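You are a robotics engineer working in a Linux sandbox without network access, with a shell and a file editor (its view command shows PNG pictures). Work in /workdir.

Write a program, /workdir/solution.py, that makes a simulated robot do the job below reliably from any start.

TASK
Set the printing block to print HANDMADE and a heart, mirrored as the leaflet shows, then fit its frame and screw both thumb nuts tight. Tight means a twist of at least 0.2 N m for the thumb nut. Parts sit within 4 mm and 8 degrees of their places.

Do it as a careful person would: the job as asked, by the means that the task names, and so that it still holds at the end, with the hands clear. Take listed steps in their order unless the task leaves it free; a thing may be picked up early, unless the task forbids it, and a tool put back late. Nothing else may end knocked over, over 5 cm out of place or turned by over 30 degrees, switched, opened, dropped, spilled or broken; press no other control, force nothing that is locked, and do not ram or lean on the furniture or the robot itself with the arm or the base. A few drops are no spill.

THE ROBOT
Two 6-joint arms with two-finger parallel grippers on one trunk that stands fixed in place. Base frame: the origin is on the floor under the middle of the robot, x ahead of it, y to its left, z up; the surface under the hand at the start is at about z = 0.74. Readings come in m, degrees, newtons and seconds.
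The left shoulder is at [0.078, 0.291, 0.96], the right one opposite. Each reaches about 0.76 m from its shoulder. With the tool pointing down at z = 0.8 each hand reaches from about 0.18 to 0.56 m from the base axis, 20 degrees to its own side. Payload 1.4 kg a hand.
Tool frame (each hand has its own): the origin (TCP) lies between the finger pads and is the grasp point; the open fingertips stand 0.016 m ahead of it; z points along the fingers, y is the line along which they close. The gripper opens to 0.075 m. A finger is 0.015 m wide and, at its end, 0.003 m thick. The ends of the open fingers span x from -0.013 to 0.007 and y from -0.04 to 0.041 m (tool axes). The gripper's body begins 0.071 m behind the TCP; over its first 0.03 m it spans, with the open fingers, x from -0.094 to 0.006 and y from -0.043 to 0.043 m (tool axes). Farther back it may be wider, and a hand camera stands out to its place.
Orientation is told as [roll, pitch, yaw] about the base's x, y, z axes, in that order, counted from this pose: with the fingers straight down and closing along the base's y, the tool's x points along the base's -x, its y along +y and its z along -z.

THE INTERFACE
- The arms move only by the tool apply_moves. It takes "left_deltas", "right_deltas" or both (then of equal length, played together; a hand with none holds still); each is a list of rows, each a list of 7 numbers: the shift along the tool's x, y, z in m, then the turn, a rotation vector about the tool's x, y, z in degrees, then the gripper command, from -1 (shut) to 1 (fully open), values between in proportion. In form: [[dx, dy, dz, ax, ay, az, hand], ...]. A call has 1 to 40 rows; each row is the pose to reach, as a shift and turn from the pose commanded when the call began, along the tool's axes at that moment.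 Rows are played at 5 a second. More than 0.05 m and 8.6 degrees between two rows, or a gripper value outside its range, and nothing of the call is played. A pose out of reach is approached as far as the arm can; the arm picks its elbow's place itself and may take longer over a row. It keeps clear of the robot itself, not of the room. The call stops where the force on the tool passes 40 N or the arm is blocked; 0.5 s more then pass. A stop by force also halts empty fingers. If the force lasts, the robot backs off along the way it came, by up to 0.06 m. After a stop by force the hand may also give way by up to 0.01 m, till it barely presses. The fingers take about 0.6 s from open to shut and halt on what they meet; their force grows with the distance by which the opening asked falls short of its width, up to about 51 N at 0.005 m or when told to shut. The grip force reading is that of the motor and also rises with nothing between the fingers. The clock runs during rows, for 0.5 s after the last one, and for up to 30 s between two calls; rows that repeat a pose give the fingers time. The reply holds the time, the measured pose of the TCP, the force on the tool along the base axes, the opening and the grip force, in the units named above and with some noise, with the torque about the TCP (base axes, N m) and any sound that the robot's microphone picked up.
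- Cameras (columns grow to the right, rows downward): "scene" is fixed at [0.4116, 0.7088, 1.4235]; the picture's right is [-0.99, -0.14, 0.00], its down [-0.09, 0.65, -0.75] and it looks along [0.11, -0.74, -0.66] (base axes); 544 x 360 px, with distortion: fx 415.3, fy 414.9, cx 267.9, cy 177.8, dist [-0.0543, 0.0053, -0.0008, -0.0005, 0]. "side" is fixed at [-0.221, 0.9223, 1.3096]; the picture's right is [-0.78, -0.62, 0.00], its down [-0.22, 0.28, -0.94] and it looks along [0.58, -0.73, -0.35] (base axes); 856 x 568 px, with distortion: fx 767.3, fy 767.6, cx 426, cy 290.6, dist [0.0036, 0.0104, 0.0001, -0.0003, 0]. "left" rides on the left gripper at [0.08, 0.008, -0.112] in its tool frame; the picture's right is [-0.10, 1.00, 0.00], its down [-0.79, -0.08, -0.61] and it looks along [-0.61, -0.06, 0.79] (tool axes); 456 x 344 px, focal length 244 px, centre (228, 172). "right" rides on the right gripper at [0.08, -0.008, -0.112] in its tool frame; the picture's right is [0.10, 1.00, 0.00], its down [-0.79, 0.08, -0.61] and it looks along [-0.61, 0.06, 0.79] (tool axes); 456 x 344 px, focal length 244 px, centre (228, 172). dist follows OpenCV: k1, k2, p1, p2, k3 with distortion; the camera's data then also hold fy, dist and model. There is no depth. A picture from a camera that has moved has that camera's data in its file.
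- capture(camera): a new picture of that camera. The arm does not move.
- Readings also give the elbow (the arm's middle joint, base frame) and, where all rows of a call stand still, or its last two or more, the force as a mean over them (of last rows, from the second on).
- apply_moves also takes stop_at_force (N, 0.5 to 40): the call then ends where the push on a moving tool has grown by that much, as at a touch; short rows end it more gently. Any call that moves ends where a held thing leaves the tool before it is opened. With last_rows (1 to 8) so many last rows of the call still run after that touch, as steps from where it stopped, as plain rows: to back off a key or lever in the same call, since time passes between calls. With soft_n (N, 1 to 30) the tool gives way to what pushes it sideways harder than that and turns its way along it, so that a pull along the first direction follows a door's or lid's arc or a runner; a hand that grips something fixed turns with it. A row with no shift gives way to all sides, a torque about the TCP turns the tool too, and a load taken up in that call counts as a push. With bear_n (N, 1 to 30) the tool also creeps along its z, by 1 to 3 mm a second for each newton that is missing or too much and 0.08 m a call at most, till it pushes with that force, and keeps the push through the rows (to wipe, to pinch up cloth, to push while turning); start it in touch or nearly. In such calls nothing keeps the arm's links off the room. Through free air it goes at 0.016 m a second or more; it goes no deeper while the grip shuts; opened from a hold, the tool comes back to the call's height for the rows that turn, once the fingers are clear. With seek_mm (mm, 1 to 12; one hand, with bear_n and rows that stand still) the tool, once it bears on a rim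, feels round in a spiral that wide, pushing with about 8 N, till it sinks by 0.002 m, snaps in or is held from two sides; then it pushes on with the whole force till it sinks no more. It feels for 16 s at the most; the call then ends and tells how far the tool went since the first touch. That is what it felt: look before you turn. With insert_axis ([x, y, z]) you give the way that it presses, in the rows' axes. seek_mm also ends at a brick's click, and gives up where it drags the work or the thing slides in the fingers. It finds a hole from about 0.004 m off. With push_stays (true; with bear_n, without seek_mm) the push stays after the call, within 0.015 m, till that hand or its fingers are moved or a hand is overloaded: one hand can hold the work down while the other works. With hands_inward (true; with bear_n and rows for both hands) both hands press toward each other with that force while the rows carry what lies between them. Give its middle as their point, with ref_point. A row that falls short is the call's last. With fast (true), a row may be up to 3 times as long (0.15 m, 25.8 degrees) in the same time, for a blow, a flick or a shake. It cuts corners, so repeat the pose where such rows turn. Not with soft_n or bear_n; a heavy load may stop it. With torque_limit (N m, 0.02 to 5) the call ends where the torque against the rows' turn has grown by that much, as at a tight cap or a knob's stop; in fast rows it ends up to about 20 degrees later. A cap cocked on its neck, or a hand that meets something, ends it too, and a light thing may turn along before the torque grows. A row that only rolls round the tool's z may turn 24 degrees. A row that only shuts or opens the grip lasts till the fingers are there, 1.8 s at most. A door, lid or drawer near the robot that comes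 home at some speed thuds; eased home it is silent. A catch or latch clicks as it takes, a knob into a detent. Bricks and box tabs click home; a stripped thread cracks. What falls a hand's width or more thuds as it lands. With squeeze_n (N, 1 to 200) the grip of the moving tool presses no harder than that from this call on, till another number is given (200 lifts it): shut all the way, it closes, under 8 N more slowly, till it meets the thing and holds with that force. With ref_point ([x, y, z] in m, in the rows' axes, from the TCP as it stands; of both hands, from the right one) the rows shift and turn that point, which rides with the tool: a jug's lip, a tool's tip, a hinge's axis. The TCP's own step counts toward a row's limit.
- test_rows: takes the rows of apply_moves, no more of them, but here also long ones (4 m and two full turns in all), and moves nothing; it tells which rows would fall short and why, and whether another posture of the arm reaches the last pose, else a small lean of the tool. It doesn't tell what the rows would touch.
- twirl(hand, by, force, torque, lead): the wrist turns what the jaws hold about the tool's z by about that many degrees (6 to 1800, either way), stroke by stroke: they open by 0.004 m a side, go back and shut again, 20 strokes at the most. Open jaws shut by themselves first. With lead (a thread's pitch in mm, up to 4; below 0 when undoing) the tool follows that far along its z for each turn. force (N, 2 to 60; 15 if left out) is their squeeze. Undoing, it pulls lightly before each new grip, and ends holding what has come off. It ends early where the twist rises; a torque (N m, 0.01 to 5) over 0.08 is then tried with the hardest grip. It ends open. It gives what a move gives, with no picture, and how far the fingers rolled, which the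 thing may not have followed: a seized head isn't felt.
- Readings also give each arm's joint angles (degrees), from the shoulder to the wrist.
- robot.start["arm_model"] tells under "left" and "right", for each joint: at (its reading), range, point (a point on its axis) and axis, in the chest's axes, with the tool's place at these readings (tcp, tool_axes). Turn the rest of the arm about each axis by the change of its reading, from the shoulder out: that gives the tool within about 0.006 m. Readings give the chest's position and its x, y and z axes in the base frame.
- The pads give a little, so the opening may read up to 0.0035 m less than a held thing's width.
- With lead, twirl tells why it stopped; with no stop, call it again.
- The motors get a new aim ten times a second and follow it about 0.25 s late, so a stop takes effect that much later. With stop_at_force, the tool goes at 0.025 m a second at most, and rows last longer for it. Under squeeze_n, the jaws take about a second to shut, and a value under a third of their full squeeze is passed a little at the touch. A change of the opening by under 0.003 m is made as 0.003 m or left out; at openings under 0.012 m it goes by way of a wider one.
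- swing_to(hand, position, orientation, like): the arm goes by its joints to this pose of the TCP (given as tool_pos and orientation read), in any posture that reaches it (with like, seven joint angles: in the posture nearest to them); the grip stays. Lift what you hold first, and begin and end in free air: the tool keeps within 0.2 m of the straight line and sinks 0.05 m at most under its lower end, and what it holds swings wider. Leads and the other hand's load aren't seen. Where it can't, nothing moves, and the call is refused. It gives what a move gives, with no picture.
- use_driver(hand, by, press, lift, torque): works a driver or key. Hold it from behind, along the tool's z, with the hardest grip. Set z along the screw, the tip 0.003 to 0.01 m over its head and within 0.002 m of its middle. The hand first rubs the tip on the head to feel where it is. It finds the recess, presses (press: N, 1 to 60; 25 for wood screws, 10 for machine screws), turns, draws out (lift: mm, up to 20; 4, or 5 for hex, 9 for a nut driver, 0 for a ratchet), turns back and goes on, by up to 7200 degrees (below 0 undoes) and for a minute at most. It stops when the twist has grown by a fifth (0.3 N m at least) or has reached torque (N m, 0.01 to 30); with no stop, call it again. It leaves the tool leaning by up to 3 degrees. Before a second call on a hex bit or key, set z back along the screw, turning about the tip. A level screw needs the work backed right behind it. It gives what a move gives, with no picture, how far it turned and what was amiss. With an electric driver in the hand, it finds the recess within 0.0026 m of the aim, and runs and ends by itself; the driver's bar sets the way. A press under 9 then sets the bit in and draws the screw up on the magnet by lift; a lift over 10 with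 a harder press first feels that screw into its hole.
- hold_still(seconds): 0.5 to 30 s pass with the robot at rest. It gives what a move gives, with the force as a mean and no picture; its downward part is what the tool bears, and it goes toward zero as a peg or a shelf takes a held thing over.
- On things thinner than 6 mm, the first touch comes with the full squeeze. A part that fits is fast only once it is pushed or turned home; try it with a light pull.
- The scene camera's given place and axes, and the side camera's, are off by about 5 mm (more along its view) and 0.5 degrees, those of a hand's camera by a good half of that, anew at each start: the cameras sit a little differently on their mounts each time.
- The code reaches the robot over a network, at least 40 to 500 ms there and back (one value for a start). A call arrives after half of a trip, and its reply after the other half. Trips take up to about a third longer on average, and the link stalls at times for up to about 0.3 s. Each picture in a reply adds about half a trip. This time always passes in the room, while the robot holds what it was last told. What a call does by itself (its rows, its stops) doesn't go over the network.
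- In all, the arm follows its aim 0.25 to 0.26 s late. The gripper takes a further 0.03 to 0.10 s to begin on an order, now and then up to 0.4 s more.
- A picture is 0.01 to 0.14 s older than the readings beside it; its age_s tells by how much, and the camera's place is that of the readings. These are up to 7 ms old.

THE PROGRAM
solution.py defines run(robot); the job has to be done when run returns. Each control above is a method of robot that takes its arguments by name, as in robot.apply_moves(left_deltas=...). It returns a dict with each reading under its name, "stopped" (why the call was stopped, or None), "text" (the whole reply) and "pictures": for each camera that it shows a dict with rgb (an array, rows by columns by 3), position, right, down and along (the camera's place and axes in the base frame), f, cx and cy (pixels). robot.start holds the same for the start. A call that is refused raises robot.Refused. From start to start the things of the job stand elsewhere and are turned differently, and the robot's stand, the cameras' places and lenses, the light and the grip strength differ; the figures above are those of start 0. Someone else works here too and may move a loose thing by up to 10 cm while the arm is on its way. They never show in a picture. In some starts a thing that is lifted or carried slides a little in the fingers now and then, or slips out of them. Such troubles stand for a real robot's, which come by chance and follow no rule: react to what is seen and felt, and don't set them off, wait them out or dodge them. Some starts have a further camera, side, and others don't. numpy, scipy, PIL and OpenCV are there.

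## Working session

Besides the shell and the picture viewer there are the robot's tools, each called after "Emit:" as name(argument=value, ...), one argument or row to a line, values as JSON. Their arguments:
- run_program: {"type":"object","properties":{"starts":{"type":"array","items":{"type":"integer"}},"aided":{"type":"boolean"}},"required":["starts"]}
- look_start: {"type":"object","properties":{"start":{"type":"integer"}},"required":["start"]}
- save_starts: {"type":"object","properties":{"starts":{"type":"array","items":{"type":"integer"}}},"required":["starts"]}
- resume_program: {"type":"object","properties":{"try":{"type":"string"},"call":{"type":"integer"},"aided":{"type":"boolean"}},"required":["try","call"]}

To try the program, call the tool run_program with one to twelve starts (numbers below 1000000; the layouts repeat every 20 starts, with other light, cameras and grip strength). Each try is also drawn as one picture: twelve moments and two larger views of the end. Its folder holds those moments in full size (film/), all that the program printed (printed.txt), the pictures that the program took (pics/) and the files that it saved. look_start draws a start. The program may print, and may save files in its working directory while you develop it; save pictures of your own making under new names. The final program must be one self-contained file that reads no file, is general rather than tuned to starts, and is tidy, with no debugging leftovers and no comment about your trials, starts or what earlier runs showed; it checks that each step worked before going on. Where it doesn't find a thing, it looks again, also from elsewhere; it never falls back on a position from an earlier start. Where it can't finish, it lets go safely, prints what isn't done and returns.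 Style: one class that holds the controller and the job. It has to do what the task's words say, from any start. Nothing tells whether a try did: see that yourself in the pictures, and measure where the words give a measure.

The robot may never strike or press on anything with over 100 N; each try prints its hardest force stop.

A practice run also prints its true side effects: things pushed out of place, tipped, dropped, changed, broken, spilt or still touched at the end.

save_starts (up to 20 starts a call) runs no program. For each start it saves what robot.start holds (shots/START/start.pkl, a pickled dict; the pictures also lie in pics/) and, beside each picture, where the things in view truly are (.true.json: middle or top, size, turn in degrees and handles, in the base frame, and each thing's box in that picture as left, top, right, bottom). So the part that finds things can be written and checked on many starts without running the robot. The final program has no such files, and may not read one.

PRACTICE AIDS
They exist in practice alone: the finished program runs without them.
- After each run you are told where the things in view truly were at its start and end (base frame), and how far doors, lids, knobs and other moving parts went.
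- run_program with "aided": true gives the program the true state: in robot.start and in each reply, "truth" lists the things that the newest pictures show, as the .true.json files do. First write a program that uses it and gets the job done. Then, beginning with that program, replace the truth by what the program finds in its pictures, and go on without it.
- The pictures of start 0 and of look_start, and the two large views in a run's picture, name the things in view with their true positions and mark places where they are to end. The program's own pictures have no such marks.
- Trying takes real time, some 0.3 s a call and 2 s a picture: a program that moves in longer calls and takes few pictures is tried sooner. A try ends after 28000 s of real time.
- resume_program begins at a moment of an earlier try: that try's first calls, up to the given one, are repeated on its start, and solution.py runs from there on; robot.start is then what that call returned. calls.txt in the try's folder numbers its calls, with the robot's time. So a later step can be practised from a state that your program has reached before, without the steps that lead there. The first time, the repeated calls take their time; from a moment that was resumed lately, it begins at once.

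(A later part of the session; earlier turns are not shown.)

```bash
cd /workdir && cat src/p0*.py src/p1_geom.py 2>/dev/null
```

```text
"""Sets the printing block: nine type blocks, the locking frame and two thumb nuts.

An edge model of the kit is fitted to every picture, so each grip and each insertion is aimed
from what is seen, and the arms' own errors are learned on the way. Poses are 4x4 matrices.
The world frame is the base frame raised to the top of the project board.
"""
from collections import Counter
from functools import lru_cache, partial
from itertools import combinations, product

import cv2
import numpy as np
from scipy.linalg import block_diag
from scipy.ndimage import gaussian_filter1d
from scipy.spatial import ConvexHull
from scipy.spatial.transform import Rotation

MM = 0.001
DEG = np.pi / 180
GAMMA = 2.2

# Materials and how they look beside the board: log brightness, log(red / green), log(green / blue).
TABLE, BOARD, WALNUT, BEECH, PAD, METAL, BRASS, STEEL, FINGER, HOLE, CRADLE, NAVY, RED = range(13)
LOOKS = np.array([[0.55, 0.10, -0.09], [0.0, 0.0, 0.0], [-0.55, 0.45, 0.14], [-0.2, 0.32, 0.32], [0.5, 0.13, -0.02],
                  [0.55, 0.10, -0.09], [-0.15, 0.31, 0.68], [0.25, 0.12, -0.08], [-0.65, 0.11, -0.08],
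                  [-1.3, 0.15, 0.1], [-0.85, 0.0, 0.0], [-0.8, 0.05, -0.45], [-0.2, 1.3, -0.1]])
LOOK_WIDTHS = np.array([0.4, 0.06, 0.08])
MAIN_MATERIAL = {"board": BOARD, "holder": WALNUT, "frame": METAL, "block": BEECH, "nut": BRASS}
CRADLE_TOP, SLOT_FLOOR, HOLDER_TOP, FRAME_TOP, THREAD_TOP, STUD_TOP, PAD_TOP = np.array([12, 12, 24, 30, 36, 39, 46]) * MM
STUDS = np.array([[0, 110, 0], [0, -110, 0]]) * MM
ALSO_SHOWS = {BOARD: [CRADLE], CRADLE: [BOARD], PAD: [TABLE, NAVY, RED], METAL: [PAD], TABLE: [PAD, FINGER]}

# The raised type as seen from above with its top up: strokes in mm, to the right and up.
GLYPHS = {"H": [[(-4.1, -7), (-4.1, 7)], [(4.1, -7), (4.1, 7)], [(-4, 0), (4, 0)]],
          "A": [[(-4.8, -7), (0, 6.7), (4.8, -7)], [(-3, -2.4), (3, -2.4)]],
          "N": [[(-4, 6.7), (-4, -6.7), (4, 6.7), (4, -6.7)]],
          "D": [[(4, 6.2), (0, 6.2), (-3.3, 4), (-4.4, 0), (-3.3, -4), (0, -6.2), (4, -6.2), (4, 6.2)]],
          "M": [[(-5, -7), (-5, 6.7), (0, -2), (5, 6.7), (5, -7)]],
          "E": [[(-4.4, 6.2), (3.7, 6.2), (3.7, -6.2), (-4.4, -6.2)], [(3.7, 0), (-3, 0)]],
          "K": [[(4, 7), (4, -7)], [(-4, 6.3), (2, 0.5), (-4, -6.5)]],
          "L": [[(4, 7), (4, -6.2), (-4.4, -6.2)]],
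          "T": [[(-5.3, 6.2), (5.3, 6.2)], [(0, 6.2), (0, -7)]],
          "heart": [[(0, -5.2), (-5.2, 1.6), (-4.6, 4), (-2.6, 4.7), (0, 3.6), (2.6, 4.7), (4.6, 4), (5.2, 1.6), (0, -5.2)]]}
SAME_UPSIDE_DOWN = "H", "N"

G = dict(hx=29.85, hy=128, hz=24, sx=12.6, sy=73, sz=11.8, ty=110, tr=3, tz=39,
         fx=12, fy=7.75, fz=12, f0=0.6, mx=8.9, my=7.75, mz=31.7, px=8.6, py=7.55, pz=33.8,
         ax=21.85, ay=126, az=5.6, wx=9.8, wy=73.6, orr=3.6, nr=12.5, nz=11.8, n0=4, nh=3.4,
         bx=148.8, by=319.2, bz=8)


def shift(x=0.0, y=0.0, z=0.0):
    pose = np.eye(4)
    pose[:3, 3] = x, y, z
    return pose


def turn(x=0.0, y=0.0, z=0.0):
    pose = np.eye(4)
    pose[:3, :3] = cv2.Rodrigues(np.array([x, y, z], float))[0]
    return pose


def inverse(pose):
    result = np.eye(4)
    result[:3, :3] = pose[:3, :3].T
    result[:3, 3] = -pose[:3, :3].T @ pose[:3, 3]
    return result


def moved(pose, step):
    """The pose shifted, and turned about its own origin, by six numbers in the parent's axes."""
    result = turn(*step[3:]) @ pose
    result[:3, 3] = pose[:3, 3] + step[:3]
    return result


def step_to(pose, goal):
    """The six numbers that move one pose to another."""
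    return np.r_[goal[:3, 3] - pose[:3, 3], Rotation.from_matrix(goal[:3, :3] @ pose[:3, :3].T).as_rotvec()]


def apply(pose, points):
    return np.asarray(points) @ pose[:3, :3].T + pose[:3, 3]


def raised(pose, height):
    return shift(0, 0, height) @ pose


def tilt_of(pose):
    return np.arccos(np.clip(pose[..., 2, 2], -1, 1))


def eased(count):
    """So many shares of a way, up to 1, that begin and end gently."""
    shares = np.linspace(0, 1, count + 1)[1:]
    return shares * shares * (3 - 2 * shares)


def yaw_of(pose):
    return np.arctan2(pose[1, 0] - pose[0, 1], pose[0, 0] + pose[1, 1])


def wrap(angle):
    return (angle + np.pi) % (2 * np.pi) - np.pi


def spread(x, y, z, roll, pitch, yaw):
    """A covariance from spreads in mm and degrees."""
    return np.diag(np.square([x * MM, y * MM, z * MM, roll * DEG, pitch * DEG, yaw * DEG]) + 1e-12)


def grid(*axes):
    return np.stack(np.meshgrid(*axes), -1).reshape(-1, len(axes))


DOWN = turn(0, np.pi, 0)
BOARD_HEIGHT, BOARD_THICKNESS, FULL_OPENING = 0.748, 0.008, 0.075
LEAST_BEND, GIVE_PER_NEWTON = 19 * DEG, 0.19 * MM
FRICTION = np.array([0.06, 0.32, 0.12, 0.45, 0.55, 0.5]) * DEG
BACKLASH = np.array([0.125, 0.065, 0, 0, 0.025, 0.03]) * DEG
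HAND_WEIGHT_AT = np.array([-0.04, 0, -0.11, 1])

# An arm's errors: joint offsets, joint flex per N m, its base, its camera's mount, and play that changes as it moves.
OFFSETS, FLEX, BASE, MOUNT, PLAY = (slice(k, k + 6) for k in range(0, 30, 6))
ERROR_SPREADS = np.r_[np.array([1, 1.5, 1.5, 2.5, 2, 2]) * DEG, np.array([0.1, 0.3, 0.5, 1.5, 2, 1]) * DEG,
                      [8 * MM] * 3, [0.5 * DEG] * 3, [1 * MM] * 3, [0.3 * DEG] * 3, [0.9 * MM] * 3, [0.25 * DEG] * 3]
FADING = np.array([15, 15, 25, 30, 30, 60]) * DEG


class Trouble(Exception):
    """A step did not go as planned."""


class Record:
    """A bundle of named values."""

    def __init__(self, **values):
        self.__dict__.update(values)


def box(x0, x1, y0, y1, z0, z1):
    return grid([x0, x1], [y0, y1], [z0, z1]).astype(float)


def ring(x, y, radius, z, count=16):
    angles = np.arange(count) * 2 * np.pi / count
    return np.c_[x + radius * np.cos(angles), y + radius * np.sin(angles), np.full(count, z)]


def drum(x, y, radius, z0, z1):
    return np.vstack([ring(x, y, radius, z0), ring(x, y, radius, z1)])


def corners(half_x, half_y, z):
    return np.array([[-half_x, -half_y, z], [half_x, -half_y, z], [half_x, half_y, z], [-half_x, half_y, z]], float)


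def loop(points):
    return list(zip(points, np.roll(points, -1, axis=0)))


def oblong(half_x, half_y, z):
    return loop(corners(half_x, half_y, z))


def circle(x, y, radius, z, count=16):
    return loop(ring(x, y, radius / np.cos(np.pi / count), z, count))


def posts(half_x, half_y, z0, z1):
    return list(zip(corners(half_x, half_y, z0), corners(half_x, half_y, z1)))


def walls(outer_x, outer_y, inner_x, inner_y, z0, z1):
    return [box(-outer_x, -inner_x, -outer_y, outer_y, z0, z1), box(inner_x, outer_x, -outer_y, outer_y, z0, z1),
            box(-outer_x, outer_x, -outer_y, -inner_y, z0, z1), box(-outer_x, outer_x, inner_y, outer_y, z0, z1)]


def make_shape(solids, edges=(), piece=8.0):
    """A rigid shape from convex solids (corners in mm, material) and the edges that show on it."""
    parts, faces = [], {}
    for points, material in solids:
        planes = np.unique(ConvexHull(points * MM).equations.round(7), axis=0)
        flat = len(planes) == 6 and material not in (PAD, FINGER)
        keys = [(material, *plane.round(5)) if flat else material for plane in planes]
        parts.append(Record(planes=planes, material=material, corners=points * MM,
                            faces=np.array([faces.setdefault(key, len(faces)) for key in keys])))
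    pieces = []
    for start, end in edges:
        cuts = np.linspace(start, end, max(1, round(np.linalg.norm(end - start) / piece)) + 1)
        pieces += zip(cuts[:-1], cuts[1:])
    points = np.vstack([part.corners for part in parts])
    low, high = points.min(0), points.max(0)
    return Record(parts=parts, pieces=np.array(pieces).reshape(-1, 2, 3) * MM, corners=points,
                  middle=(low + high) / 2, radius=np.linalg.norm(high - low) / 2)


def make_shapes(g):
    g = Record(**g)
    shapes = {}
    shapes["board"] = make_shape([(box(-g.bx, g.bx, -g.by, g.by, -0.01, 0), BOARD)], oblong(g.bx, g.by, 0), 20)
    shapes["cradle"] = make_shape([(box(-32, 32, y - 5, y + 5, 0, 11.9), CRADLE) for y in (-70, 70)])
    shapes["holder"] = make_shape(
        [(b, WALNUT) for b in walls(g.hx, g.hy, g.sx, g.sy, 0, g.hz) + [box(-g.hx, g.hx, -g.hy, g.hy, 0, g.sz)]]
        + [(drum(0, y, g.tr, g.hz, g.tz), STEEL) for y in (-g.ty, g.ty)],
        oblong(g.hx, g.hy, g.hz) + oblong(g.hx, g.hy, 0) + posts(g.hx, g.hy, 0, g.hz)
        + oblong(g.sx, g.sy, g.hz) + oblong(g.sx, g.sy, g.sz), 8.3)
    shapes["block"] = make_shape(
        [(box(-g.fx, g.fx, -g.fy, g.fy, g.f0, g.fz), BEECH), (box(-10, 10, -6, 6, 0, g.f0), BEECH), (box(-g.mx, g.mx, -g.my, g.my, g.fz, g.mz), BEECH),
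         (box(-g.px, g.px, -g.py, g.py, g.mz, g.pz), PAD), (box(-7, 7, -5.5, 5.5, g.pz, 36), PAD)],
        oblong(g.fx, g.fy, g.f0) + oblong(g.fx, g.fy, g.fz) + posts(g.fx, g.fy, g.f0, g.fz)
        + posts(g.mx, g.my, g.fz, g.mz) + oblong(g.px, g.py, g.mz) + oblong(g.px, g.py, g.pz), 5.7)
    shapes["type"] = Record(**{**vars(shapes["block"]), "pieces": np.zeros((0, 2, 3))})
    shapes["frame"] = make_shape(
        [(b, METAL) for b in walls(g.ax, g.ay, g.wx, g.wy, 0, g.az)]
        + [(drum(0, y, g.orr, g.az - 1, g.az + 0.01), HOLE) for y in (-g.ty, g.ty)],
        oblong(g.ax, g.ay, g.az) + oblong(g.ax, g.ay, 0) + oblong(g.wx, g.wy, g.az)
        + circle(0, g.ty, g.orr, g.az, 8) + circle(0, -g.ty, g.orr, g.az, 8), 8.3)
    shapes["nut"] = make_shape(
        [(drum(0, 0, g.nr, g.n0, g.nz), BRASS), (drum(0, 0, 7, 0, g.n0), BRASS), (drum(0, 0, g.nh, -0.01, g.nz + 0.01), HOLE)],
        circle(0, 0, g.nr, g.nz) + circle(0, 0, g.nr, g.n0))
    return shapes


SHAPES = make_shapes(G)

# A finger in slices along the tool's z (mm): z, front x, back x, thickness at the front and at the back.
FINGER_SLICES = np.array([[16, 5.7, 1, 2.3, 2], [13, 6, -5.5, 2.6, 2], [8, 6, -10, 3.3, 2], [3, 6, -13, 4.0, 2],
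                          [-9, 6, -24.5, 6.2, 3], [-20.5, 6, -35, 9.6, 5], [-49.6, 6, -62, 21.7, 16], [-69, 6, -80, 25, 22]])


@lru_cache(maxsize=None)
def hand_shape(opening_mm, outlined=False):
    """The fingers at this opening, the palm and the camera, in the tool frame."""
    solids = [(box(*sides), FINGER) for sides in ((-94, 8, -64, 64, -107, -57), (88, 108, -18, 18, -135, -112), (-85, 0, -45, 45, -220, -107))]
    edges = []
    for side in (-1, 1):
        slices = [(np.array([[front, 0, z], [front, thick, z], [back, thin, z], [back, 0, z]]) + [0, opening_mm / 2, 0]) * [1, side, 1]
                  for z, front, back, thick, thin in FINGER_SLICES]
        solids += [(np.vstack(pair), FINGER) for pair in zip(slices[:-1], slices[1:])]
        edges += [(a[k], b[k]) for a, b in zip(slices[:5], slices[1:6]) for k in (1, 3)]
    return make_shape(solids, edges if outlined else (), 4.0)


@lru_cache(maxsize=None)
def glyph_image(letter):
    """The letter's ink over the pad, at 2 pixels a mm."""
    image = np.zeros((128, 112), np.float32)
    strokes = [np.round(np.array(stroke) * [8, -8] + [55.5, 63.5]).astype(np.int32) for stroke in GLYPHS[letter]]
    cv2.polylines(image, strokes, False, 1.0, 18)
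    if letter == "heart":
        cv2.fillPoly(image, strokes, 1.0)
    return cv2.GaussianBlur(cv2.resize(image, (28, 32), interpolation=cv2.INTER_AREA), (0, 0), 1.0)



@lru_cache(maxsize=None)
def skin(shape):
    """Points all over a shape, for telling how near it comes to others."""
    points = []
    for part in shape.parts:
        for start, end in combinations(part.corners, 2):
            points.append(np.linspace(start, end, int(np.linalg.norm(end - start) / (6 * MM)) + 2))
    points = np.vstack([shape.corners] + points)
    return points[np.unique((points / (3 * MM)).round(), axis=0, return_index=True)[1]]


def hand_pose(point, heading, lean, tilt=0.0, tool_point=(0, 0, 0)):
    """The tool's pose with its tool_point at this point (mm). Its heading, its lean about the line
    along which the fingers close, and its tilt about the y axis are in degrees."""
    return (shift(*np.multiply(point, MM)) @ turn(0, -tilt * DEG, 0) @ turn(0, 0, heading * DEG) @ DOWN
            @ turn(0, lean * DEG, 0) @ shift(*np.multiply(tool_point, -MM)))


def finger_margin(grip):
    """How far the fingers stay from the side of a block that faces the row set before it."""
    points = apply(grip, skin(hand_shape(18)))
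    return points[points[:, 2] < 35 * MM, 1].min() + 7.8 * MM


def above_floor(grip, opening_mm, gap):
    """The grip, raised until the hand stays this far above the plane on which the part stands."""
    return raised(grip, max(0, gap - apply(grip, hand_shape(opening_mm).corners)[:, 2].min()))


def make_grips():
    """For each kind of part the ways to hold it. Those with a finite fitting cost for an arm serve to put it in its place."""
    grips = {"block": [], "frame": [], "nut": []}

    def add(kind, pose, width, cost, fitting):
        grips[kind].append(Record(pose=pose, width=width * MM, cost=cost, fitting=np.broadcast_to(fitting, 2)))

    for heading, lean, back in product((0, 90, 180, -90), range(-130, 111, 15), (0, 6)):
        add("block", hand_pose((0, 0, 28), heading, lean, 0, (-1.5, 0, 8 + back)), 18 if heading % 180 else 15.6, 0.1 + back / 20, np.inf)
    for heading, lean in (-90, -40), (-90, -25), (90, -25), (90, -10):
        pose = hand_pose((0, 0, 17.5), heading, lean, 0, FINGERTIP)
        add("block", shift(0, 3.3 * MM - finger_margin(pose)) @ pose, 18, 0.0, 0.3 * (heading > 0))
    for heading, lean, tilt, depth, aside in product((90, -90), (-40, -25, -5, 15), range(-16, 17, 2), (0, 2, 3.5, 5, 7), (0, 20, 40)):
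        low = abs(22 * np.sin(abs(tilt) * DEG) - 2.8) + depth
        point = np.array([0, -aside * np.sign(heading), 2.8]) + low * np.array([np.sin(tilt * DEG), 0, -np.cos(tilt * DEG)])
        pose = hand_pose(point, heading, lean, tilt, FINGERTIP)
        if depth or abs(tilt) < 3:
            add("frame", pose if depth else above_floor(pose, 58, 1 * MM), 44, abs(tilt) / 15 + (7 - depth) / 5 + aside / 50,
                np.where((heading == np.array([-90, 90])) & (lean < -20), (lean + 40) / 50, np.inf))
    for heading, lean in product(range(0, 360, 30), range(-135, 136, 15)):
        pose = hand_pose((0, 0, 6), heading, lean, 0, (0, 0, 13.5))
        add("nut", above_floor(pose, 25, 2.5 * MM) if abs(lean) < 35 else pose, 24.5, 0.0, 0.0 if lean in (0, -15, -30) else np.inf)
    return grips


FINGERTIP, WEDGE = (5.5, 0, 16), np.array([0.37, 0, 0.93])
FINGER_ROOM, HOVER, TRAVEL_HEIGHT = 7 * MM, 35 * MM, 70 * MM
APPROACHES = {"block": shift(0, 9 * MM, 22 * MM) @ turn(0, -15 * DEG, 0)}
GRIPS = make_grips()
SQUEEZE = {"block": 30, "frame": 45, "nut": 20}
SLIDES = {"block": spread(4, 0.5, 4, 1, 8, 1), "frame": spread(3, 0.5, 3, 0.5, 3, 0.5), "nut": spread(2.5, 0.5, 1.5, 0.5, 0.5, 0)}
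UPRIGHT = (np.eye(4),)
RESTS = {"holder": UPRIGHT, "frame": UPRIGHT, "block": UPRIGHT + (turn(90 * DEG, 0, 0), turn(0, 98 * DEG, 0)),
         "nut": UPRIGHT + (turn(90 * DEG, 0, 0),)}

# The type from the robot's right to its left, tops away from the robot, and the places in the holder.
TYPE = "H", "A", "N", "D", "M", "A", "D", "E", "heart"
BLOCK_WIDTH, NUT_WIDTH = 15.6 * MM, 24.5 * MM
SURELY_TIGHT, WELL_TIGHT = 0.28, 0.36
PLACES = [shift(0, (k - 4) * 16 * MM, SLOT_FLOOR) for k in range(len(TYPE))]
```

```bash
cd /workdir && cat src/p2_vision.py src/p3_search.py
```

```text
class Vision:
    # ------------------------------------------------------------------ fitting the model to a picture

    @staticmethod
    def make_body(kind, pose, covariance=None, parent=None, shape=None):
        return Record(kind=kind, shape=shape or SHAPES.get(kind), pose=pose, covariance=covariance, parent=parent,
                      letter=None, sureness=0.0, lost=False, agreement=0.0, shown=0, tried=[])

    @staticmethod
    def chain(body):
        """A body and all that it rides on."""
        while body is not None:
            yield body
            body = body.parent

    def place_of(self, body):
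        """A body's pose in the world."""
        pose = np.eye(4)
        for link in self.chain(body):
            pose = link.pose @ pose
        return pose

    def rides_on(self, body, other):
        return other in self.chain(body)

    @staticmethod
    def make_view(picture, carrier, mount):
        """A picture without lens distortion, from a camera that sits on this carrier."""
        rgb, f = np.asarray(picture["rgb"], np.float32), picture["f"]
        middle = np.array([picture["cx"], picture["cy"]]) - 0.5
        if picture.get("dist") is not None:
            lens, plain = (np.array([[f, 0, middle[0]], [0, fy, middle[1]], [0, 0, 1]]) for fy in (picture["fy"], f))
            rgb = cv2.undistort(rgb, lens, np.asarray(picture["dist"], float), None, plain)
        return Record(rgb=rgb, f=f, middle=middle, carrier=carrier, mount=mount, size=np.array(rgb.shape[1::-1]), scores=None, fitted=False)

    @staticmethod
    def features(rgb):
        logs = np.log(np.maximum(rgb, 0) + 8)
        return np.stack([logs.mean(-1), logs[..., 0] - logs[..., 1], logs[..., 1] - logs[..., 2]], -1)

    @staticmethod
    def project(view, local):
        """Pixels of points that are given in the camera's frame."""
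        return view.f * local[..., :2] / np.maximum(local[..., 2:], 1e-4) + view.middle

    @staticmethod
    def rays(view, pixels):
        return np.concatenate([(pixels - view.middle) / view.f, np.ones_like(pixels[..., :1])], -1)

    def in_camera(self, view, body=None):
        return inverse(view.carrier.pose @ view.mount) @ self.place_of(body)

    def cast(self, view, bodies, pixels):
        """What the model shows at these pixels: body index (-1: none), face, material and depth."""
        rays = self.rays(view, pixels.reshape(-1, 2))
        index, face = np.full(len(rays), -1), np.zeros(len(rays), int)
        material, depth = np.full(len(rays), TABLE), np.full(len(rays), np.inf)
        for number, body in enumerate(bodies):
            pose = self.in_camera(view, body)
            origin = inverse(pose)[:3, 3]
            for part in body.shape.parts:
                cone = apply(pose, part.corners)
                near = np.arange(len(rays))
                if cone[:, 2].min() > 0.005:
                    flat = cone[:, :2] / cone[:, 2:]
                    low, high = flat.min(0), flat.max(0)
                    near = np.flatnonzero((rays[:, 0] >= low[0]) & (rays[:, 0] <= high[0]) & (rays[:, 1] >= low[1]) & (rays[:, 1] <= high[1]))
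                if not len(near):
                    continue
                slope = rays[near] @ (pose[:3, :3] @ part.planes[:, :3].T)
                slope[np.abs(slope) < 1e-12] = 1e-12
                reach = -(part.planes[:, :3] @ origin + part.planes[:, 3]) / slope
                entries = np.where(slope < 0, reach, -np.inf)
                entry, which = entries.max(1), entries.argmax(1)
                hit = (entry <= np.where(slope > 0, reach, np.inf).min(1)) & (entry > 0) & (entry < depth[near])
                rows = near[hit]
                index[rows], face[rows], material[rows], depth[rows] = number, part.faces[which[hit]], part.material, entry[hit]
        return [a.reshape(pixels.shape[:-1]) for a in (index, face, material, depth)]

    def visible_edges(self, view, bodies, count=None, clear=2.2):
        """The edge pieces of the first so many bodies that the model shows with plain faces on both sides."""
        owner = np.concatenate([np.full(len(b.shape.pieces), n) for n, b in enumerate(bodies[:count])])
        own = np.concatenate([b.shape.pieces for b in bodies[:count]])
        local = np.concatenate([apply(self.in_camera(view, b), b.shape.pieces) for b in bodies[:count]])
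        ends = self.project(view, local)
        length = np.linalg.norm(ends[:, 1] - ends[:, 0], axis=1)
        keep = (local[..., 2].min(1) > 0.02) & (length > 1.5) & np.all((ends > 4) & (ends < view.size - 5), axis=(1, 2))
        owner, own, local, ends, length = (a[keep] for a in (owner, own, local, ends, length))
        middle, along = self.project(view, local.mean(1)), ends[:, 1] - ends[:, 0]
        normal = np.c_[-along[:, 1], along[:, 0]] / length[:, None]
        probes = (middle[:, None, None] + np.array([-0.3, 0.3])[:, None, None] * along[:, None, None]
                  + np.array([-clear, -0.7, 0.7, clear])[:, None] * normal[:, None, None])
        index, face, material, depth = self.cast(view, bodies, probes)
        name = index * 100 + face
        keep = np.all(name[..., :2] == name[:, :1, :1], axis=(1, 2)) & np.all(name[..., 2:] == name[:, :1, 2:3], axis=(1, 2))
        keep &= name[:, 0, 1] != name[:, 0, 2]
        gap = depth[:, :, 1:3].mean(1) - local[..., 2].mean(1)[:, None]
        keep &= np.any((index[:, 0, 1:3] == owner[:, None]) & (np.abs(gap) < 0.006), axis=1) & (gap.min(1) > -0.006)
        wide = middle[:, None] + 4 * np.array([[1, 0], [-1, 0], [0, 1], [0, -1]])
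        by_finger = np.any(self.cast(view, [b for b in bodies if b.kind == "hand"], wide)[0] >= 0, axis=1)
        in_hand = np.array([self.rides_on(b, view.carrier) for b in bodies])[owner]
        keep &= ~by_finger | in_hand & np.all(material[:, 0] != FINGER, axis=1)
        return Record(owner=owner[keep], axis=np.abs(own[:, 1] - own[:, 0]).argmax(1)[keep], point=own.mean(1)[keep], middle=middle[keep],
                      along=along[keep], normal=normal[keep], length=length[keep], sides=material[keep, 0, 1:3])

    def find_edges(self, view, edges, radius):
        """Searches across each piece for its step in colour; adds the offset found and its spread."""
        across = np.arange(-radius - 3, radius + 3.01, 0.5)
        spots = (edges.middle[:, None, None] + across[:, None, None] * edges.normal[:, None, None]
                 + np.linspace(-0.4, 0.4, 5)[:, None] * edges.along[:, None, None]).astype(np.float32)
        flat = spots.reshape(len(spots), -1, 2)
        profile = cv2.remap(view.rgb, flat[..., 0], flat[..., 1], cv2.INTER_CUBIC, borderMode=cv2.BORDER_REPLICATE)
        profile = profile.reshape(*spots.shape[:3], 3).mean(2)
        slope = gaussian_filter1d(self.features(profile), 1.5, axis=1, order=1) * 2
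        weights = np.array([0.35, 1.0, 0.8])
        wanted = (LOOKS[edges.sides[:, 1]] - LOOKS[edges.sides[:, 0]]) * weights
        contrast = np.linalg.norm(wanted, axis=1)
        score = np.einsum("nmc,nc->nm", slope * weights, wanted) / np.maximum(contrast, 1e-6)[:, None]
        plain = contrast < 1e-6
        score[plain] = 0.35 * np.abs(slope[plain, :, 0])
        peak = (score >= np.roll(score, 1, 1)) & (score > np.roll(score, -1, 1)) & (np.abs(across) <= radius)
        best = np.argmax(np.where(peak, score * np.exp(-0.7 * (across / radius) ** 2), -1), axis=1).clip(6, len(across) - 7)
        rows = np.arange(len(best))
        strength = np.where(peak[rows, best], score[rows, best], 0)
        light = np.maximum(profile, 0) ** GAMMA
        step = light[rows, best + 4] - light[rows, best - 4]
        rise = np.einsum("nmc,nc->nm", gaussian_filter1d(light, 1.2, axis=1, order=1), step / (np.linalg.norm(step, axis=1, keepdims=True) + 1e-6))
        near = best[:, None] + np.arange(-3, 4)
        top = near[rows, np.argmax(rise[rows[:, None], near], axis=1)]
        before, at, after = (rise[rows, top + k] for k in (-1, 0, 1))
        height = np.linalg.norm(profile[rows, best + 4] - profile[rows, best - 4], axis=1) + 1e-6
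        edges.offset = across[top] + 0.25 * np.clip((before - after) / np.minimum(before - 2 * at + after, -1e-6), -1, 1)
        edges.found = (strength > np.where(plain, 0.02, 0.12 * contrast)) & (at >= np.maximum(before, after)) & (height > 8)
        edges.spread = np.sqrt((0.2 ** 2 + (8 / height) ** 2) * np.maximum(1, 8 / edges.length))

    def edge_slopes(self, view, bodies, edges, free):
        """Where the edges lie in the picture, and how they shift with the six numbers of each free body."""
        slots = {id(body): slice(6 * k, 6 * k + 6) for k, body in enumerate(free)}
        rows, pixels = np.zeros((len(edges.owner), 6 * len(free))), np.zeros((len(edges.owner), 2))
        camera = view.carrier.pose @ view.mount
        for number in np.unique(edges.owner):
            mine, body = edges.owner == number, bodies[number]
            point = apply(self.place_of(body), edges.point[mine])
            local, way = apply(inverse(camera), point), edges.normal[mine]
            pixels[mine] = self.project(view, local)
            pull = (np.c_[way, -np.sum(way * local[:, :2], 1) / local[:, 2]] * view.f / local[:, 2:]) @ camera[:3, :3].T
            for link, sign in [(link, 1) for link in self.chain(body)] + [(view.carrier, -1)]:
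                if id(link) in slots:
                    axes, lever = self.place_of(link.parent)[:3, :3], point - self.place_of(link)[:3, 3]
                    rows[mine, slots[id(link)]] += sign * np.c_[pull @ axes, np.cross(lever, pull) @ axes]
        return pixels, rows

    def fit(self, view, bodies, free, radii, count=None):
        """Fits the free bodies to the picture's edges. Returns the edges and the new covariance of each free body."""
        prior = block_diag(*[np.linalg.inv(body.covariance) for body in free])
        starts, state, normal = [body.pose for body in free], np.zeros(len(prior)), prior
        for radius in radii:
            edges = self.visible_edges(view, bodies, count)
            edges.good = np.zeros(len(edges.owner), bool)
            if not len(edges.owner):
                break
            self.find_edges(view, edges, radius)
            seen = edges.middle + edges.offset[:, None] * edges.normal
            pixels, rows = self.edge_slopes(view, bodies, edges, free)
            offsets, before = np.sum((seen - pixels) * edges.normal, 1), state
            for tolerance in (radius / 2, radius / 3, radius / 5, radius / 8):
                misfit = offsets - rows @ (state - before)
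                scale = np.hypot(tolerance, 1.5 * edges.spread)
                weight = edges.found / (edges.spread ** 2 + (tolerance / 2) ** 2) / (1 + (misfit / scale) ** 2) ** 2 / 3
                normal = rows.T @ (rows * weight[:, None]) + prior
                state = state + np.linalg.solve(normal, rows.T @ (weight * misfit) - prior @ state)
            edges.misfit, edges.weight, edges.rows = offsets - rows @ (state - before), weight, rows
            edges.good = edges.found & (np.abs(edges.misfit) < 0.8)
            for body, start, step in zip(free, starts, state.reshape(-1, 6)):
                body.pose = moved(start, step)
        covariance = np.linalg.inv(normal)
        return edges, [covariance[k:k + 6, k:k + 6] for k in range(0, len(prior), 6)]

class Search:
    # ------------------------------------------------------------------ finding things by their colours

    def colour_scores(self, view, bodies):
        """For each pixel and material, how well they agree (-1 to 1); 0 where a hand is in the way."""
        if view.scores is None:
            looks = self.features(cv2.GaussianBlur(view.rgb, (0, 0), 0.7))
            material = self.render(view, [b for b in bodies if b.kind in ("board", "hand")], 4)[2]
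            sample = looks[2::4, 2::4][material == BOARD]
            if len(sample) > 200:
                view.carrier.green = np.median(sample[sample[:, 1] <= np.median(sample[:, 1])], axis=0)
            looks -= view.carrier.green
            distance = np.stack([np.sum(np.square((looks - look) / LOOK_WIDTHS), -1) for look in LOOKS.astype(np.float32)], -1)
            scores = np.exp(-0.25 * (distance - distance.min(-1, keepdims=True)))
            view.scores = np.stack([scores[..., [k] + ALSO_SHOWS.get(k, [])].max(-1) for k in range(len(LOOKS))], -1) * 2 - 1
            view.free = cv2.resize((material != FINGER).astype(np.uint8), tuple(view.size), interpolation=cv2.INTER_NEAREST)
            view.scores *= view.free[..., None]
        return view.scores

    def render(self, view, bodies, step):
        """The model's picture at every so many pixels."""
        columns, rows = (np.arange(step // 2, size, step, dtype=float) for size in view.size)
        return self.cast(view, bodies, grid(columns, rows).reshape(len(rows), len(columns), 2))

    def align_roughly(self, view, bodies, span):
        """Turns the camera by up to this angle so that the model's colours cover the picture's."""
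        width, height = view.size
        pixels = grid(np.arange(-40.0, width + 40, 5), np.arange(-40.0, height, 5))
        material = self.cast(view, [b for b in bodies if b.kind != "hand" and not self.rides_on(b, view.carrier)], pixels)[2]
        scores = self.colour_scores(view, bodies)
        scores = ((scores - scores[view.free > 0].mean(0)) * view.free[..., None]).astype(np.float32)
        rays, best, step = self.rays(view, pixels), np.zeros(3), span / 3
        steps = grid(*[np.arange(-3, 4)] * 3)
        for blur in (4, 2, 1):
            soft = np.pad(cv2.GaussianBlur(scores, (0, 0), blur), ((1, 1), (1, 1), (0, 0)))
            tries = best + steps * step
            spots = self.project(view, rays @ Rotation.from_rotvec(tries).as_matrix()).round().astype(int) + 1
            total = soft[spots[..., 1].clip(0, height + 1), spots[..., 0].clip(0, width + 1), material].sum(1)
            best, step = tries[np.argmax(total)], step / 3
        view.carrier.pose = view.carrier.pose @ view.mount @ turn(*best) @ inverse(view.mount)

    def ground_point(self, view, pixel, height):
        """Where the ray through this pixel meets the level plane at this height."""
        camera = view.carrier.pose @ view.mount
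        ray = self.rays(view, np.asarray(pixel, float)) @ camera[:3, :3].T
        return camera[:3, 3] + ray * ((height - camera[2, 3]) / np.minimum(ray[..., 2:], -1e-3))

    def coverage(self, view, bodies, body):
        """How well the colours agree where the model shows this body (-1 to 1), and what share of it shows."""
        outline = self.project(view, apply(self.in_camera(view, body), body.shape.corners))
        low, high = outline.min(0), outline.max(0)
        pixels = grid(*np.linspace(low, high, 30).T)
        pixels = pixels[self.cast(view, [body], pixels)[0] == 0]
        inside = pixels[np.all((pixels >= 0) & (pixels <= view.size - 1), axis=1)]
        index, _, material, _ = self.cast(view, [body] + [b for b in bodies if b is not body], inside)
        columns, rows = inside[index == 0].round().astype(int).T
        if not len(rows):
            return 0.0, 0.0
        return self.colour_scores(view, bodies)[rows, columns, material[index == 0]].mean(), len(rows) / len(pixels)

    def sought_shape(self, kind):
        """The shape to search for; the holder comes with all that rides on it."""
        riders = [body for body in self.bodies if body.parent and body.parent.kind == kind and not body.lost]
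        solids = [(apply(body.pose, part.corners) / MM, part.material) for body in riders for part in body.shape.parts]
        return Record(**{**vars(SHAPES[kind]), "parts": SHAPES[kind].parts + (make_shape(solids).parts if solids else [])})

    def stray_blobs(self, view, bodies, kind):
        """Pixel middles of the patches in this kind's colour that no known body accounts for, largest first."""
        material, shape = MAIN_MATERIAL[kind], SHAPES[kind]
        mask = self.colour_scores(view, bodies)[..., material] > 0.8
        shown = self.render(view, bodies, 2)[2]
        grounds = [BOARD, CRADLE] + [TABLE] * (kind != "frame") + [WALNUT, METAL] * bool(self.of_kind(kind, lost=True))
        known = np.isin(shown, grounds, invert=True) | (shown == material)
        mask &= cv2.resize(cv2.dilate(known.astype(np.uint8), np.ones((3, 3))), tuple(view.size), interpolation=cv2.INTER_NEAREST) == 0
        count, _, stats, middles = cv2.connectedComponentsWithStats(cv2.morphologyEx(mask.astype(np.uint8), cv2.MORPH_CLOSE, np.ones((3, 3))))
        points = self.ground_point(view, middles, shape.middle[2])
        area = stats[:, 4] * (apply(inverse(view.carrier.pose @ view.mount), points)[:, 2] / view.f / shape.radius) ** 2
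        on_board = apply(inverse(self.board.pose), points)
        keep = (np.abs(on_board[:, 1]) < 0.45) & (on_board[:, 0] > -0.28) & (on_board[:, 0] < 0.16) & (area > 0.08) & (stats[:, 4] > 8)
        return [middles[k] for k in np.argsort(-area) if k and keep[k]]

    def match(self, view, bodies, kind, poses, reach):
        """Slides each pose over the picture by up to reach pixels. Returns the best pose and its merit (up to 1)."""
        trial = self.make_body(kind, poses[0], shape=self.sought_shape(kind))
        middle = apply(self.in_camera(view, trial), trial.shape.middle)
        radius = view.f * trial.shape.radius * np.linalg.norm(middle) / middle[2] ** 2
        step = max(1.0, radius / 40)
        half, slide = int(radius / step) + 4, int(np.ceil(reach / step))
        centre, line = self.project(view, middle), np.arange(-half - slide, half + slide + 1) * step
        window = (centre + grid(line, line).reshape(len(line), len(line), 2)).astype(np.float32)
        scores = self.colour_scores(view, bodies)
        materials = {part.material for part in trial.shape.parts}
        patches = {k: cv2.remap(np.ascontiguousarray(scores[..., k], np.float32), window, None, cv2.INTER_LINEAR) for k in materials}
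        index, _, material, depth = self.cast(view, [b for b in bodies if b.kind not in ("board", "cradle")], window)
        rim = np.where(index < 0, -np.maximum(patches[MAIN_MATERIAL[kind]], 0), 0).astype(np.float32)
        for patch in patches.values():
            patch[index >= 0] = np.where(depth < middle[2], 0, -0.3)[index >= 0]
        best = (-np.inf, poses[0], None, 1)
        for trial.pose in poses:
            index, _, material, _ = self.cast(view, [trial], window[slide:-slide, slide:-slide])
            inside = (index == 0).astype(np.float32)
            total = cv2.matchTemplate(rim, cv2.dilate(inside, np.ones((7, 7))) - inside, cv2.TM_CCORR)
            for k in materials:
                total += cv2.matchTemplate(patches[k], (material == k).astype(np.float32), cv2.TM_CCORR)
            _, peak, _, spot = cv2.minMaxLoc(total)
            if peak > best[0]:
                best = (peak, trial.pose, (np.array(spot) - slide) * step, inside.sum())
        peak, pose, slid, area = best
        height = apply(pose, trial.shape.middle)[2]
        return shift(*(self.ground_point(view, centre + slid, height) - self.ground_point(view, centre, height))) @ pose, peak / max(area, 1)

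    @staticmethod
    def resting_pose(kind, rest, yaw, point, height):
        """The pose of a thing that lies that way up, with its middle over this point."""
        shape, pose = SHAPES[kind], turn(0, 0, yaw) @ rest
        pose[:2, 3] = point[:2] - apply(pose, shape.middle)[:2]
        pose[2, 3] = height - apply(pose, shape.corners)[:, 2].min()
        return pose

    def locate(self, view, bodies, kind, pixel, rests, heights):
        """The pose in which a thing of this kind best explains the patch at this pixel, and its merit."""
        shape, found = SHAPES[kind], []
        for rest, height in product(rests, heights):
            lift = apply(self.resting_pose(kind, rest, 0, np.zeros(2), height), shape.middle)[2]
            point = self.ground_point(view, pixel, lift)
            reach = 0.6 * shape.radius * view.f / np.linalg.norm(point - (view.carrier.pose @ view.mount)[:3, 3])
            step = 20 * DEG if shape.radius < 0.05 else 6 * DEG
            circle_of_turns = np.pi if abs(rest[2, 2]) > 0.9 else 2 * np.pi
            yaws = np.arange(0, circle_of_turns, step) - np.pi / 2 if kind != "nut" or abs(rest[2, 2]) < 0.9 else [0.0]
            for _ in range(2):
                pose, merit = self.match(view, bodies, kind, [self.resting_pose(kind, rest, yaw, point, height) for yaw in yaws], reach)
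                point, reach, step = apply(pose, shape.middle), reach / 3, step / 4
                yaws = yaw_of(pose @ inverse(rest)) + step * np.arange(-2, 3)
            found.append((merit - 0.1 * (rest[2, 2] < 0.9), pose))
        merit, pose = max(found, key=lambda pair: pair[0])
        return pose, merit

    def match_letters(self, view, block, letters, reach):
        """How well each letter matches a block's top within reach mm, best first:
        the merit, the letter, whether it is upside down, and its offset in the block's x and y."""
        pose = self.in_camera(view, block)
        eye = inverse(pose)[:3, 3] - [0, 0, 35 * MM]
        margin = round(2 * reach)
        right, up = grid((np.arange(-margin, 28 + margin) - 13.5) / 2, (15.5 - np.arange(-margin, 32 + margin)) / 2).T
        points = apply(pose, np.c_[up, -right, np.full(len(up), 35.0)] * MM).reshape(32 + 2 * margin, -1, 3)
        pixels, probes = self.project(view, points), points[margin + 1:-margin:7, margin + 1:-margin:6]
        if (eye[2] < 0.45 * np.linalg.norm(eye) or view.f * eye[2] / (eye @ eye) < 0.55 / MM or pixels.min() < 0 or np.any(pixels > view.size - 1)
                or np.any(self.cast(view, self.scene(), self.project(view, probes))[3] < probes[..., 2] - 4 * MM)):
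            return []
        ink, merits = -cv2.remap(view.rgb[..., 1].copy(), pixels.astype(np.float32), None, cv2.INTER_CUBIC), []
        for letter in letters:
            for way in (1,) if letter in SAME_UPSIDE_DOWN else (1, -1):
                _, merit, _, spot = cv2.minMaxLoc(cv2.matchTemplate(ink, glyph_image(letter)[::way, ::way].copy(), cv2.TM_CCOEFF_NORMED))
                merits.append((merit, letter, way < 0, (margin - np.array(spot[::-1])) / 2 * MM))
        return sorted(merits, key=lambda entry: -entry[0])
```

```bash
cd /workdir && cat src/p4_arms.py
```

```text
class Arms:
    # ------------------------------------------------------------------ the arms and their errors

    @staticmethod
    def world_pose(axes, position):
        pose = shift(*(np.asarray(position) - [0, 0, BOARD_HEIGHT]))
        pose[:3, :3] = Rotation.from_matrix(axes).as_matrix()
        return pose

    def camera_pose(self, picture):
        return self.world_pose(np.c_[picture["right"], picture["down"], picture["along"]], picture["position"])

    def tool_pose(self, reply, name):
        axes = Rotation.from_euler("xyz", reply[name + "_orientation"], degrees=True).as_matrix()
        return self.world_pose(axes @ DOWN[:3, :3], reply[name + "_tool_pos"])

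    def make_arm(self, name):
        """The arm as a chain of six joints, whose angles are counted from the stretched, upright pose."""
        start = self.robot.start
        model = start["arm_model"][name]
        used = np.any(model["axis"], axis=1)
        chest = np.asarray(start["chest position"])
        points, axes = np.array(model["point"])[used] + chest - [0, 0, BOARD_HEIGHT], np.array(model["axis"])[used]
        tool = self.world_pose(np.array(model["tool_axes"]).T, np.array(model["tcp"]) + chest)
        wrist = points[5] + axes[5] * ((points[4] - points[5]) @ axes[5])
        radial = np.cross(axes[1], [0, 0, 1])
        radial *= np.sign(radial @ (wrist - points[0]))
        across = np.cross([0, 0, 1], radial)
        signs = np.sign(np.sum(axes * [[0, 0, 1], across, across, across, radial, -tool[:3, 2]], axis=1))
        axes = axes * signs[:, None]
        flat = (points - points[0]) @ (1j * radial + [0, 0, 1])
        drop = ((wrist - points[0]) @ (1j * radial + [0, 0, 1]) - flat[3]) / np.exp(1j * np.arctan2(-axes[4, 2], axes[4] @ radial))
        arm = Record(name=name, side=1 if name == "left" else -1, held=None, calibration=0.4, parked=False)
        arm.links = np.array([points[0], [flat[1].imag, 0, flat[1].real], [0, 0, abs(flat[2] - flat[1])],
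                              [0, 0, abs(flat[3] - flat[2])], [drop.imag, 0, drop.real], [0, 0, 0]])
        arm.flange = DOWN @ shift(*-apply(inverse(tool), wrist))
        ranges = (np.array(model["range"])[used] - np.array(model["at"])[used, None]) * DEG * signs[:, None]
        arm.limits = np.sort(ranges, axis=1) + self.solve(arm, tool)[:, None]
        arm.limits[2, 0] = max(arm.limits[2, 0], LEAST_BEND)
        read = self.tool_pose(start, name)
        arm.mount = inverse(read) @ self.camera_pose(start["pictures"][name])
        arm.errors, arm.error_covariance = np.zeros(len(ERROR_SPREADS)), np.diag(ERROR_SPREADS ** 2)
        arm.joints = arm.aim = arm.command = arm.seen_at = self.solve(arm, read)
        arm.drag, arm.opening, arm.grip = np.zeros(6), start[name + "_opening"], FULL_OPENING
        arm.park = hand_pose((280, 400 * arm.side, 160), 0, 0)
        arm.hand = self.make_body("hand", read, shape=hand_shape(round(arm.opening / MM)))
        return arm

    @staticmethod
    def forward(arm, joints):
        """The tool's pose for these joint angles, and each joint's axis and place."""
        pose, axes, points = np.broadcast_to(np.eye(4), joints.shape[:-1] + (4, 4)), [], []
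        for link, axis, angle in zip(arm.links, (2, 1, 1, 1, 0, 2), np.moveaxis(joints, -1, 0)):
            step, a, b = np.array(np.broadcast_to(shift(*link), pose.shape)), (axis + 1) % 3, (axis + 2) % 3
            step[..., a, a] = step[..., b, b] = np.cos(angle)
            step[..., a, b], step[..., b, a] = -np.sin(angle), np.sin(angle)
            pose = pose @ step
            axes.append(pose[..., :3, axis])
            points.append(pose[..., :3, 3])
        return pose @ arm.flange, np.stack(axes, -2), np.stack(points, -2)

    @staticmethod
    def solve(arm, poses):
        """The joint angles for these tool poses; the elbow's bend comes out negative beyond the arm's reach."""
        poses = poses @ inverse(arm.flange)
        wrist, up, ahead = poses[..., :3, 3] - arm.links[0], poses[..., :3, 2], poses[..., :3, 0]
        azimuth = np.arctan2(wrist[..., 1], wrist[..., 0])
        cos, sin = np.cos(azimuth), np.sin(azimuth)
        pitch = np.arctan2(up[..., 0] * cos + up[..., 1] * sin, up[..., 2])
        tilt = np.arcsin(np.clip(up[..., 0] * sin - up[..., 1] * cos, -1, 1))
        hinge = np.stack([cos * np.cos(pitch), sin * np.cos(pitch), -np.sin(pitch)], -1)
        roll = np.arctan2(np.sum(np.cross(hinge, ahead) * up, -1), np.sum(hinge * ahead, -1))
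        flat = arm.links @ [1j, 0, 1]
        span = wrist[..., 2] + 1j * np.hypot(wrist[..., 0], wrist[..., 1]) - flat[1] - flat[4] * np.exp(1j * pitch)
        upper, fore = flat[2].real, flat[3].real
        cosine = (np.abs(span) ** 2 - upper ** 2 - fore ** 2) / (2 * upper * fore)
        bend = np.arccos(np.clip(cosine, -1, 1)) - np.maximum(cosine - 1, 0)
        shoulder = np.angle(span / (upper + fore * np.exp(1j * bend)))
        return np.stack([azimuth, shoulder, bend, pitch - shoulder - bend, tilt, roll], -1)

    @staticmethod
    def room(arm, joints):
        """How far these joint angles stay from the nearest limit."""
        return np.minimum(joints - arm.limits[:, 0], arm.limits[:, 1] - joints).min(-1)

    def joint_errors(self, arm, joints):
        """By how much the joints truly differ from their readings, and the weight's torque that bends them."""
        pose, axes, points = self.forward(arm, joints)
        levers = (pose @ HAND_WEIGHT_AT)[..., None, :3] - points
        torques = np.sum(axes * np.cross(levers, [0, 0, -10.0]), -1)
        return arm.errors[OFFSETS] + arm.errors[FLEX] * torques, torques

    def end_errors(self, arm, joints):
        """The error at the arm's base, and at its tool; what was last seen of the latter fades with the distance."""
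        nearness = np.exp(-np.linalg.norm((joints - arm.seen_at) / FADING, axis=-1).min())
        return moved(np.eye(4), arm.errors[BASE]), moved(np.eye(4), arm.errors[MOUNT] + nearness * arm.errors[PLAY]), nearness

    def true_pose(self, arm, joints):
        base, tool, _ = self.end_errors(arm, joints)
        return base @ self.forward(arm, joints + self.joint_errors(arm, joints)[0])[0] @ tool

    def joints_for(self, arm, poses):
        """The joint readings at which the tool truly has these poses."""
        joints = arm.aim
        for _ in range(2):
            base, tool, _ = self.end_errors(arm, joints)
            joints = self.solve(arm, inverse(base) @ poses @ inverse(tool))
            joints = joints - self.joint_errors(arm, joints)[0]
        return joints

    def predict_hand(self, arm):
        """Sets the hand's pose and covariance from the readings. Returns how the pose shifts with the errors."""
        keep = np.ones(len(arm.errors))
        keep[PLAY] = self.end_errors(arm, arm.joints)[2]
        arm.errors, arm.seen_at = arm.errors * keep, arm.joints
        keep[PLAY] *= 0.8
        arm.error_covariance = arm.error_covariance * np.outer(keep, keep) + np.diag((1 - keep ** 2 + 1e-4) * ERROR_SPREADS ** 2)
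        pose = arm.hand.pose = self.true_pose(arm, arm.joints)
        offsets, torques = self.joint_errors(arm, arm.joints)
        _, axes, points = self.forward(arm, arm.joints + offsets)
        by_joint = np.c_[np.cross(axes, pose[:3, 3] - points), axes].T
        by_base, by_tool = np.eye(6), block_diag(pose[:3, :3], pose[:3, :3])
        by_base[:3, 3:] = np.cross(np.eye(3), pose[:3, 3]).T
        slopes = np.c_[by_joint, by_joint * torques, by_base, by_tool, by_tool]
        arm.hand.covariance = slopes @ arm.error_covariance @ slopes.T
        return slopes

    @staticmethod
    def learn_errors(arm, slopes, step, before, after):
        """Updates the arm's errors from the step by which a picture moved the hand's pose."""
        gain = arm.error_covariance @ slopes.T @ np.linalg.inv(before)
        arm.errors = arm.errors + gain @ step
        arm.error_covariance = arm.error_covariance - gain @ (before - after) @ gain.T

    # ------------------------------------------------------------------ moving

    def take_readings(self, reply):
        self.reply = reply
        for arm in self.arms:
            arm.joints = self.solve(arm, self.tool_pose(reply, arm.name)) - BACKLASH * arm.drag
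            arm.opening = reply[arm.name + "_opening"]
            arm.hand.pose, arm.hand.shape = self.true_pose(arm, arm.joints), hand_shape(max(0, round(arm.opening / MM)))

    def send(self, arm, steps, **options):
        """One call of rows. Raises Trouble if it is cut short or the held part is gone."""
        rows = [[*map(float, step[:3]), *map(float, step[3:] / DEG), float(2 * arm.grip / FULL_OPENING - 1)] for step in steps]
        self.take_readings(self.robot.apply_moves(**{arm.name + "_deltas": rows}, **options))
        fell_short = "out of reach" in self.reply["text"]
        if self.reply["stopped"] or fell_short:
            arm.command = arm.aim = arm.joints
        if arm.held and arm.opening < arm.held.width - 5 * MM:
            self.lose(self.detach(arm))
            raise Trouble(f"the {arm.name} hand lost its part")
        if self.reply["stopped"] and not {"torque_limit", "stop_at_force"} & set(options):
            raise Trouble(f"the {arm.name} arm stopped: {self.reply['stopped']}")
        if fell_short:
            raise Trouble(f"the {arm.name} arm fell short of a pose")

    def play(self, arm, path, free=True, **options):
        """Plays a list of joint angles, leading each joint by its friction and backlash.
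        In free air, the miss at the end corrects later moves."""
        path = list(path) + [path[-1]]
        for first in range(0, len(path), 40):
            origin, commands = self.forward(arm, arm.command)[0], []
            for joints in path[first:first + 40]:
                arm.drag = np.clip(arm.drag + (joints - arm.aim) / (0.05 * DEG), -1, 1)
                arm.aim, arm.command = joints, joints + (FRICTION + BACKLASH) * arm.drag
                commands.append(arm.command)
            self.send(arm, [step_to(np.eye(4), inverse(origin) @ pose) for pose in self.forward(arm, np.array(commands))[0]], **options)
            if self.reply["stopped"]:
                break
        if free:
            arm.command = arm.command + 0.5 * (arm.joints - arm.aim)

    def glide(self, arm, *goals, pace=20 * MM, free=True, **options):
        """Moves straight through these true poses."""
        path, start = [], self.true_pose(arm, arm.aim)
        for goal in goals:
            step = step_to(start, goal)
            count = int(1.5 * max(np.linalg.norm(step[:3]) / pace, np.linalg.norm(step[3:]) / (250 * DEG * pace))) + 1
            path += [self.joints_for(arm, moved(start, share * step)) for share in eased(count)]
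            start = goal
        if self.room(arm, np.array(path)).min() < min(DEG, self.room(arm, arm.aim) - 0.5 * DEG):
            raise Trouble("a pose is out of reach")
        self.play(arm, path, free, **options)

    def settle(self, arm, goal, tolerance=1.3 * MM):
        """Comes down to a pose in free air, and again while the readings say that it was missed."""
        for _ in range(3):
            above = [raised(goal, 4 * MM)] if self.true_pose(arm, arm.aim)[2, 3] < goal[2, 3] + 4 * MM else []
            self.glide(arm, *above, goal, pace=12 * MM)
            if np.linalg.norm(step_to(arm.hand.pose, goal)[:3]) < tolerance:
                return

    def rise(self, arm, height):
        """Lifts the hand straight up, or by the shoulder where that is out of reach."""
        goal = raised(self.true_pose(arm, arm.aim), height)
        if self.room(arm, self.joints_for(arm, goal)) > 2 * DEG:
            return self.glide(arm, goal, pace=12 * MM)
        return self.play(arm, [arm.aim - [0, share * height / 0.5, 0, 0, 0, 0] for share in eased(int(height / (8 * MM)) + 2)])

    def set_opening(self, arm, opening, squeeze=200):
        arm.grip = min(opening, FULL_OPENING)
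        self.send(arm, np.zeros((2, 6)), squeeze_n=squeeze)
```

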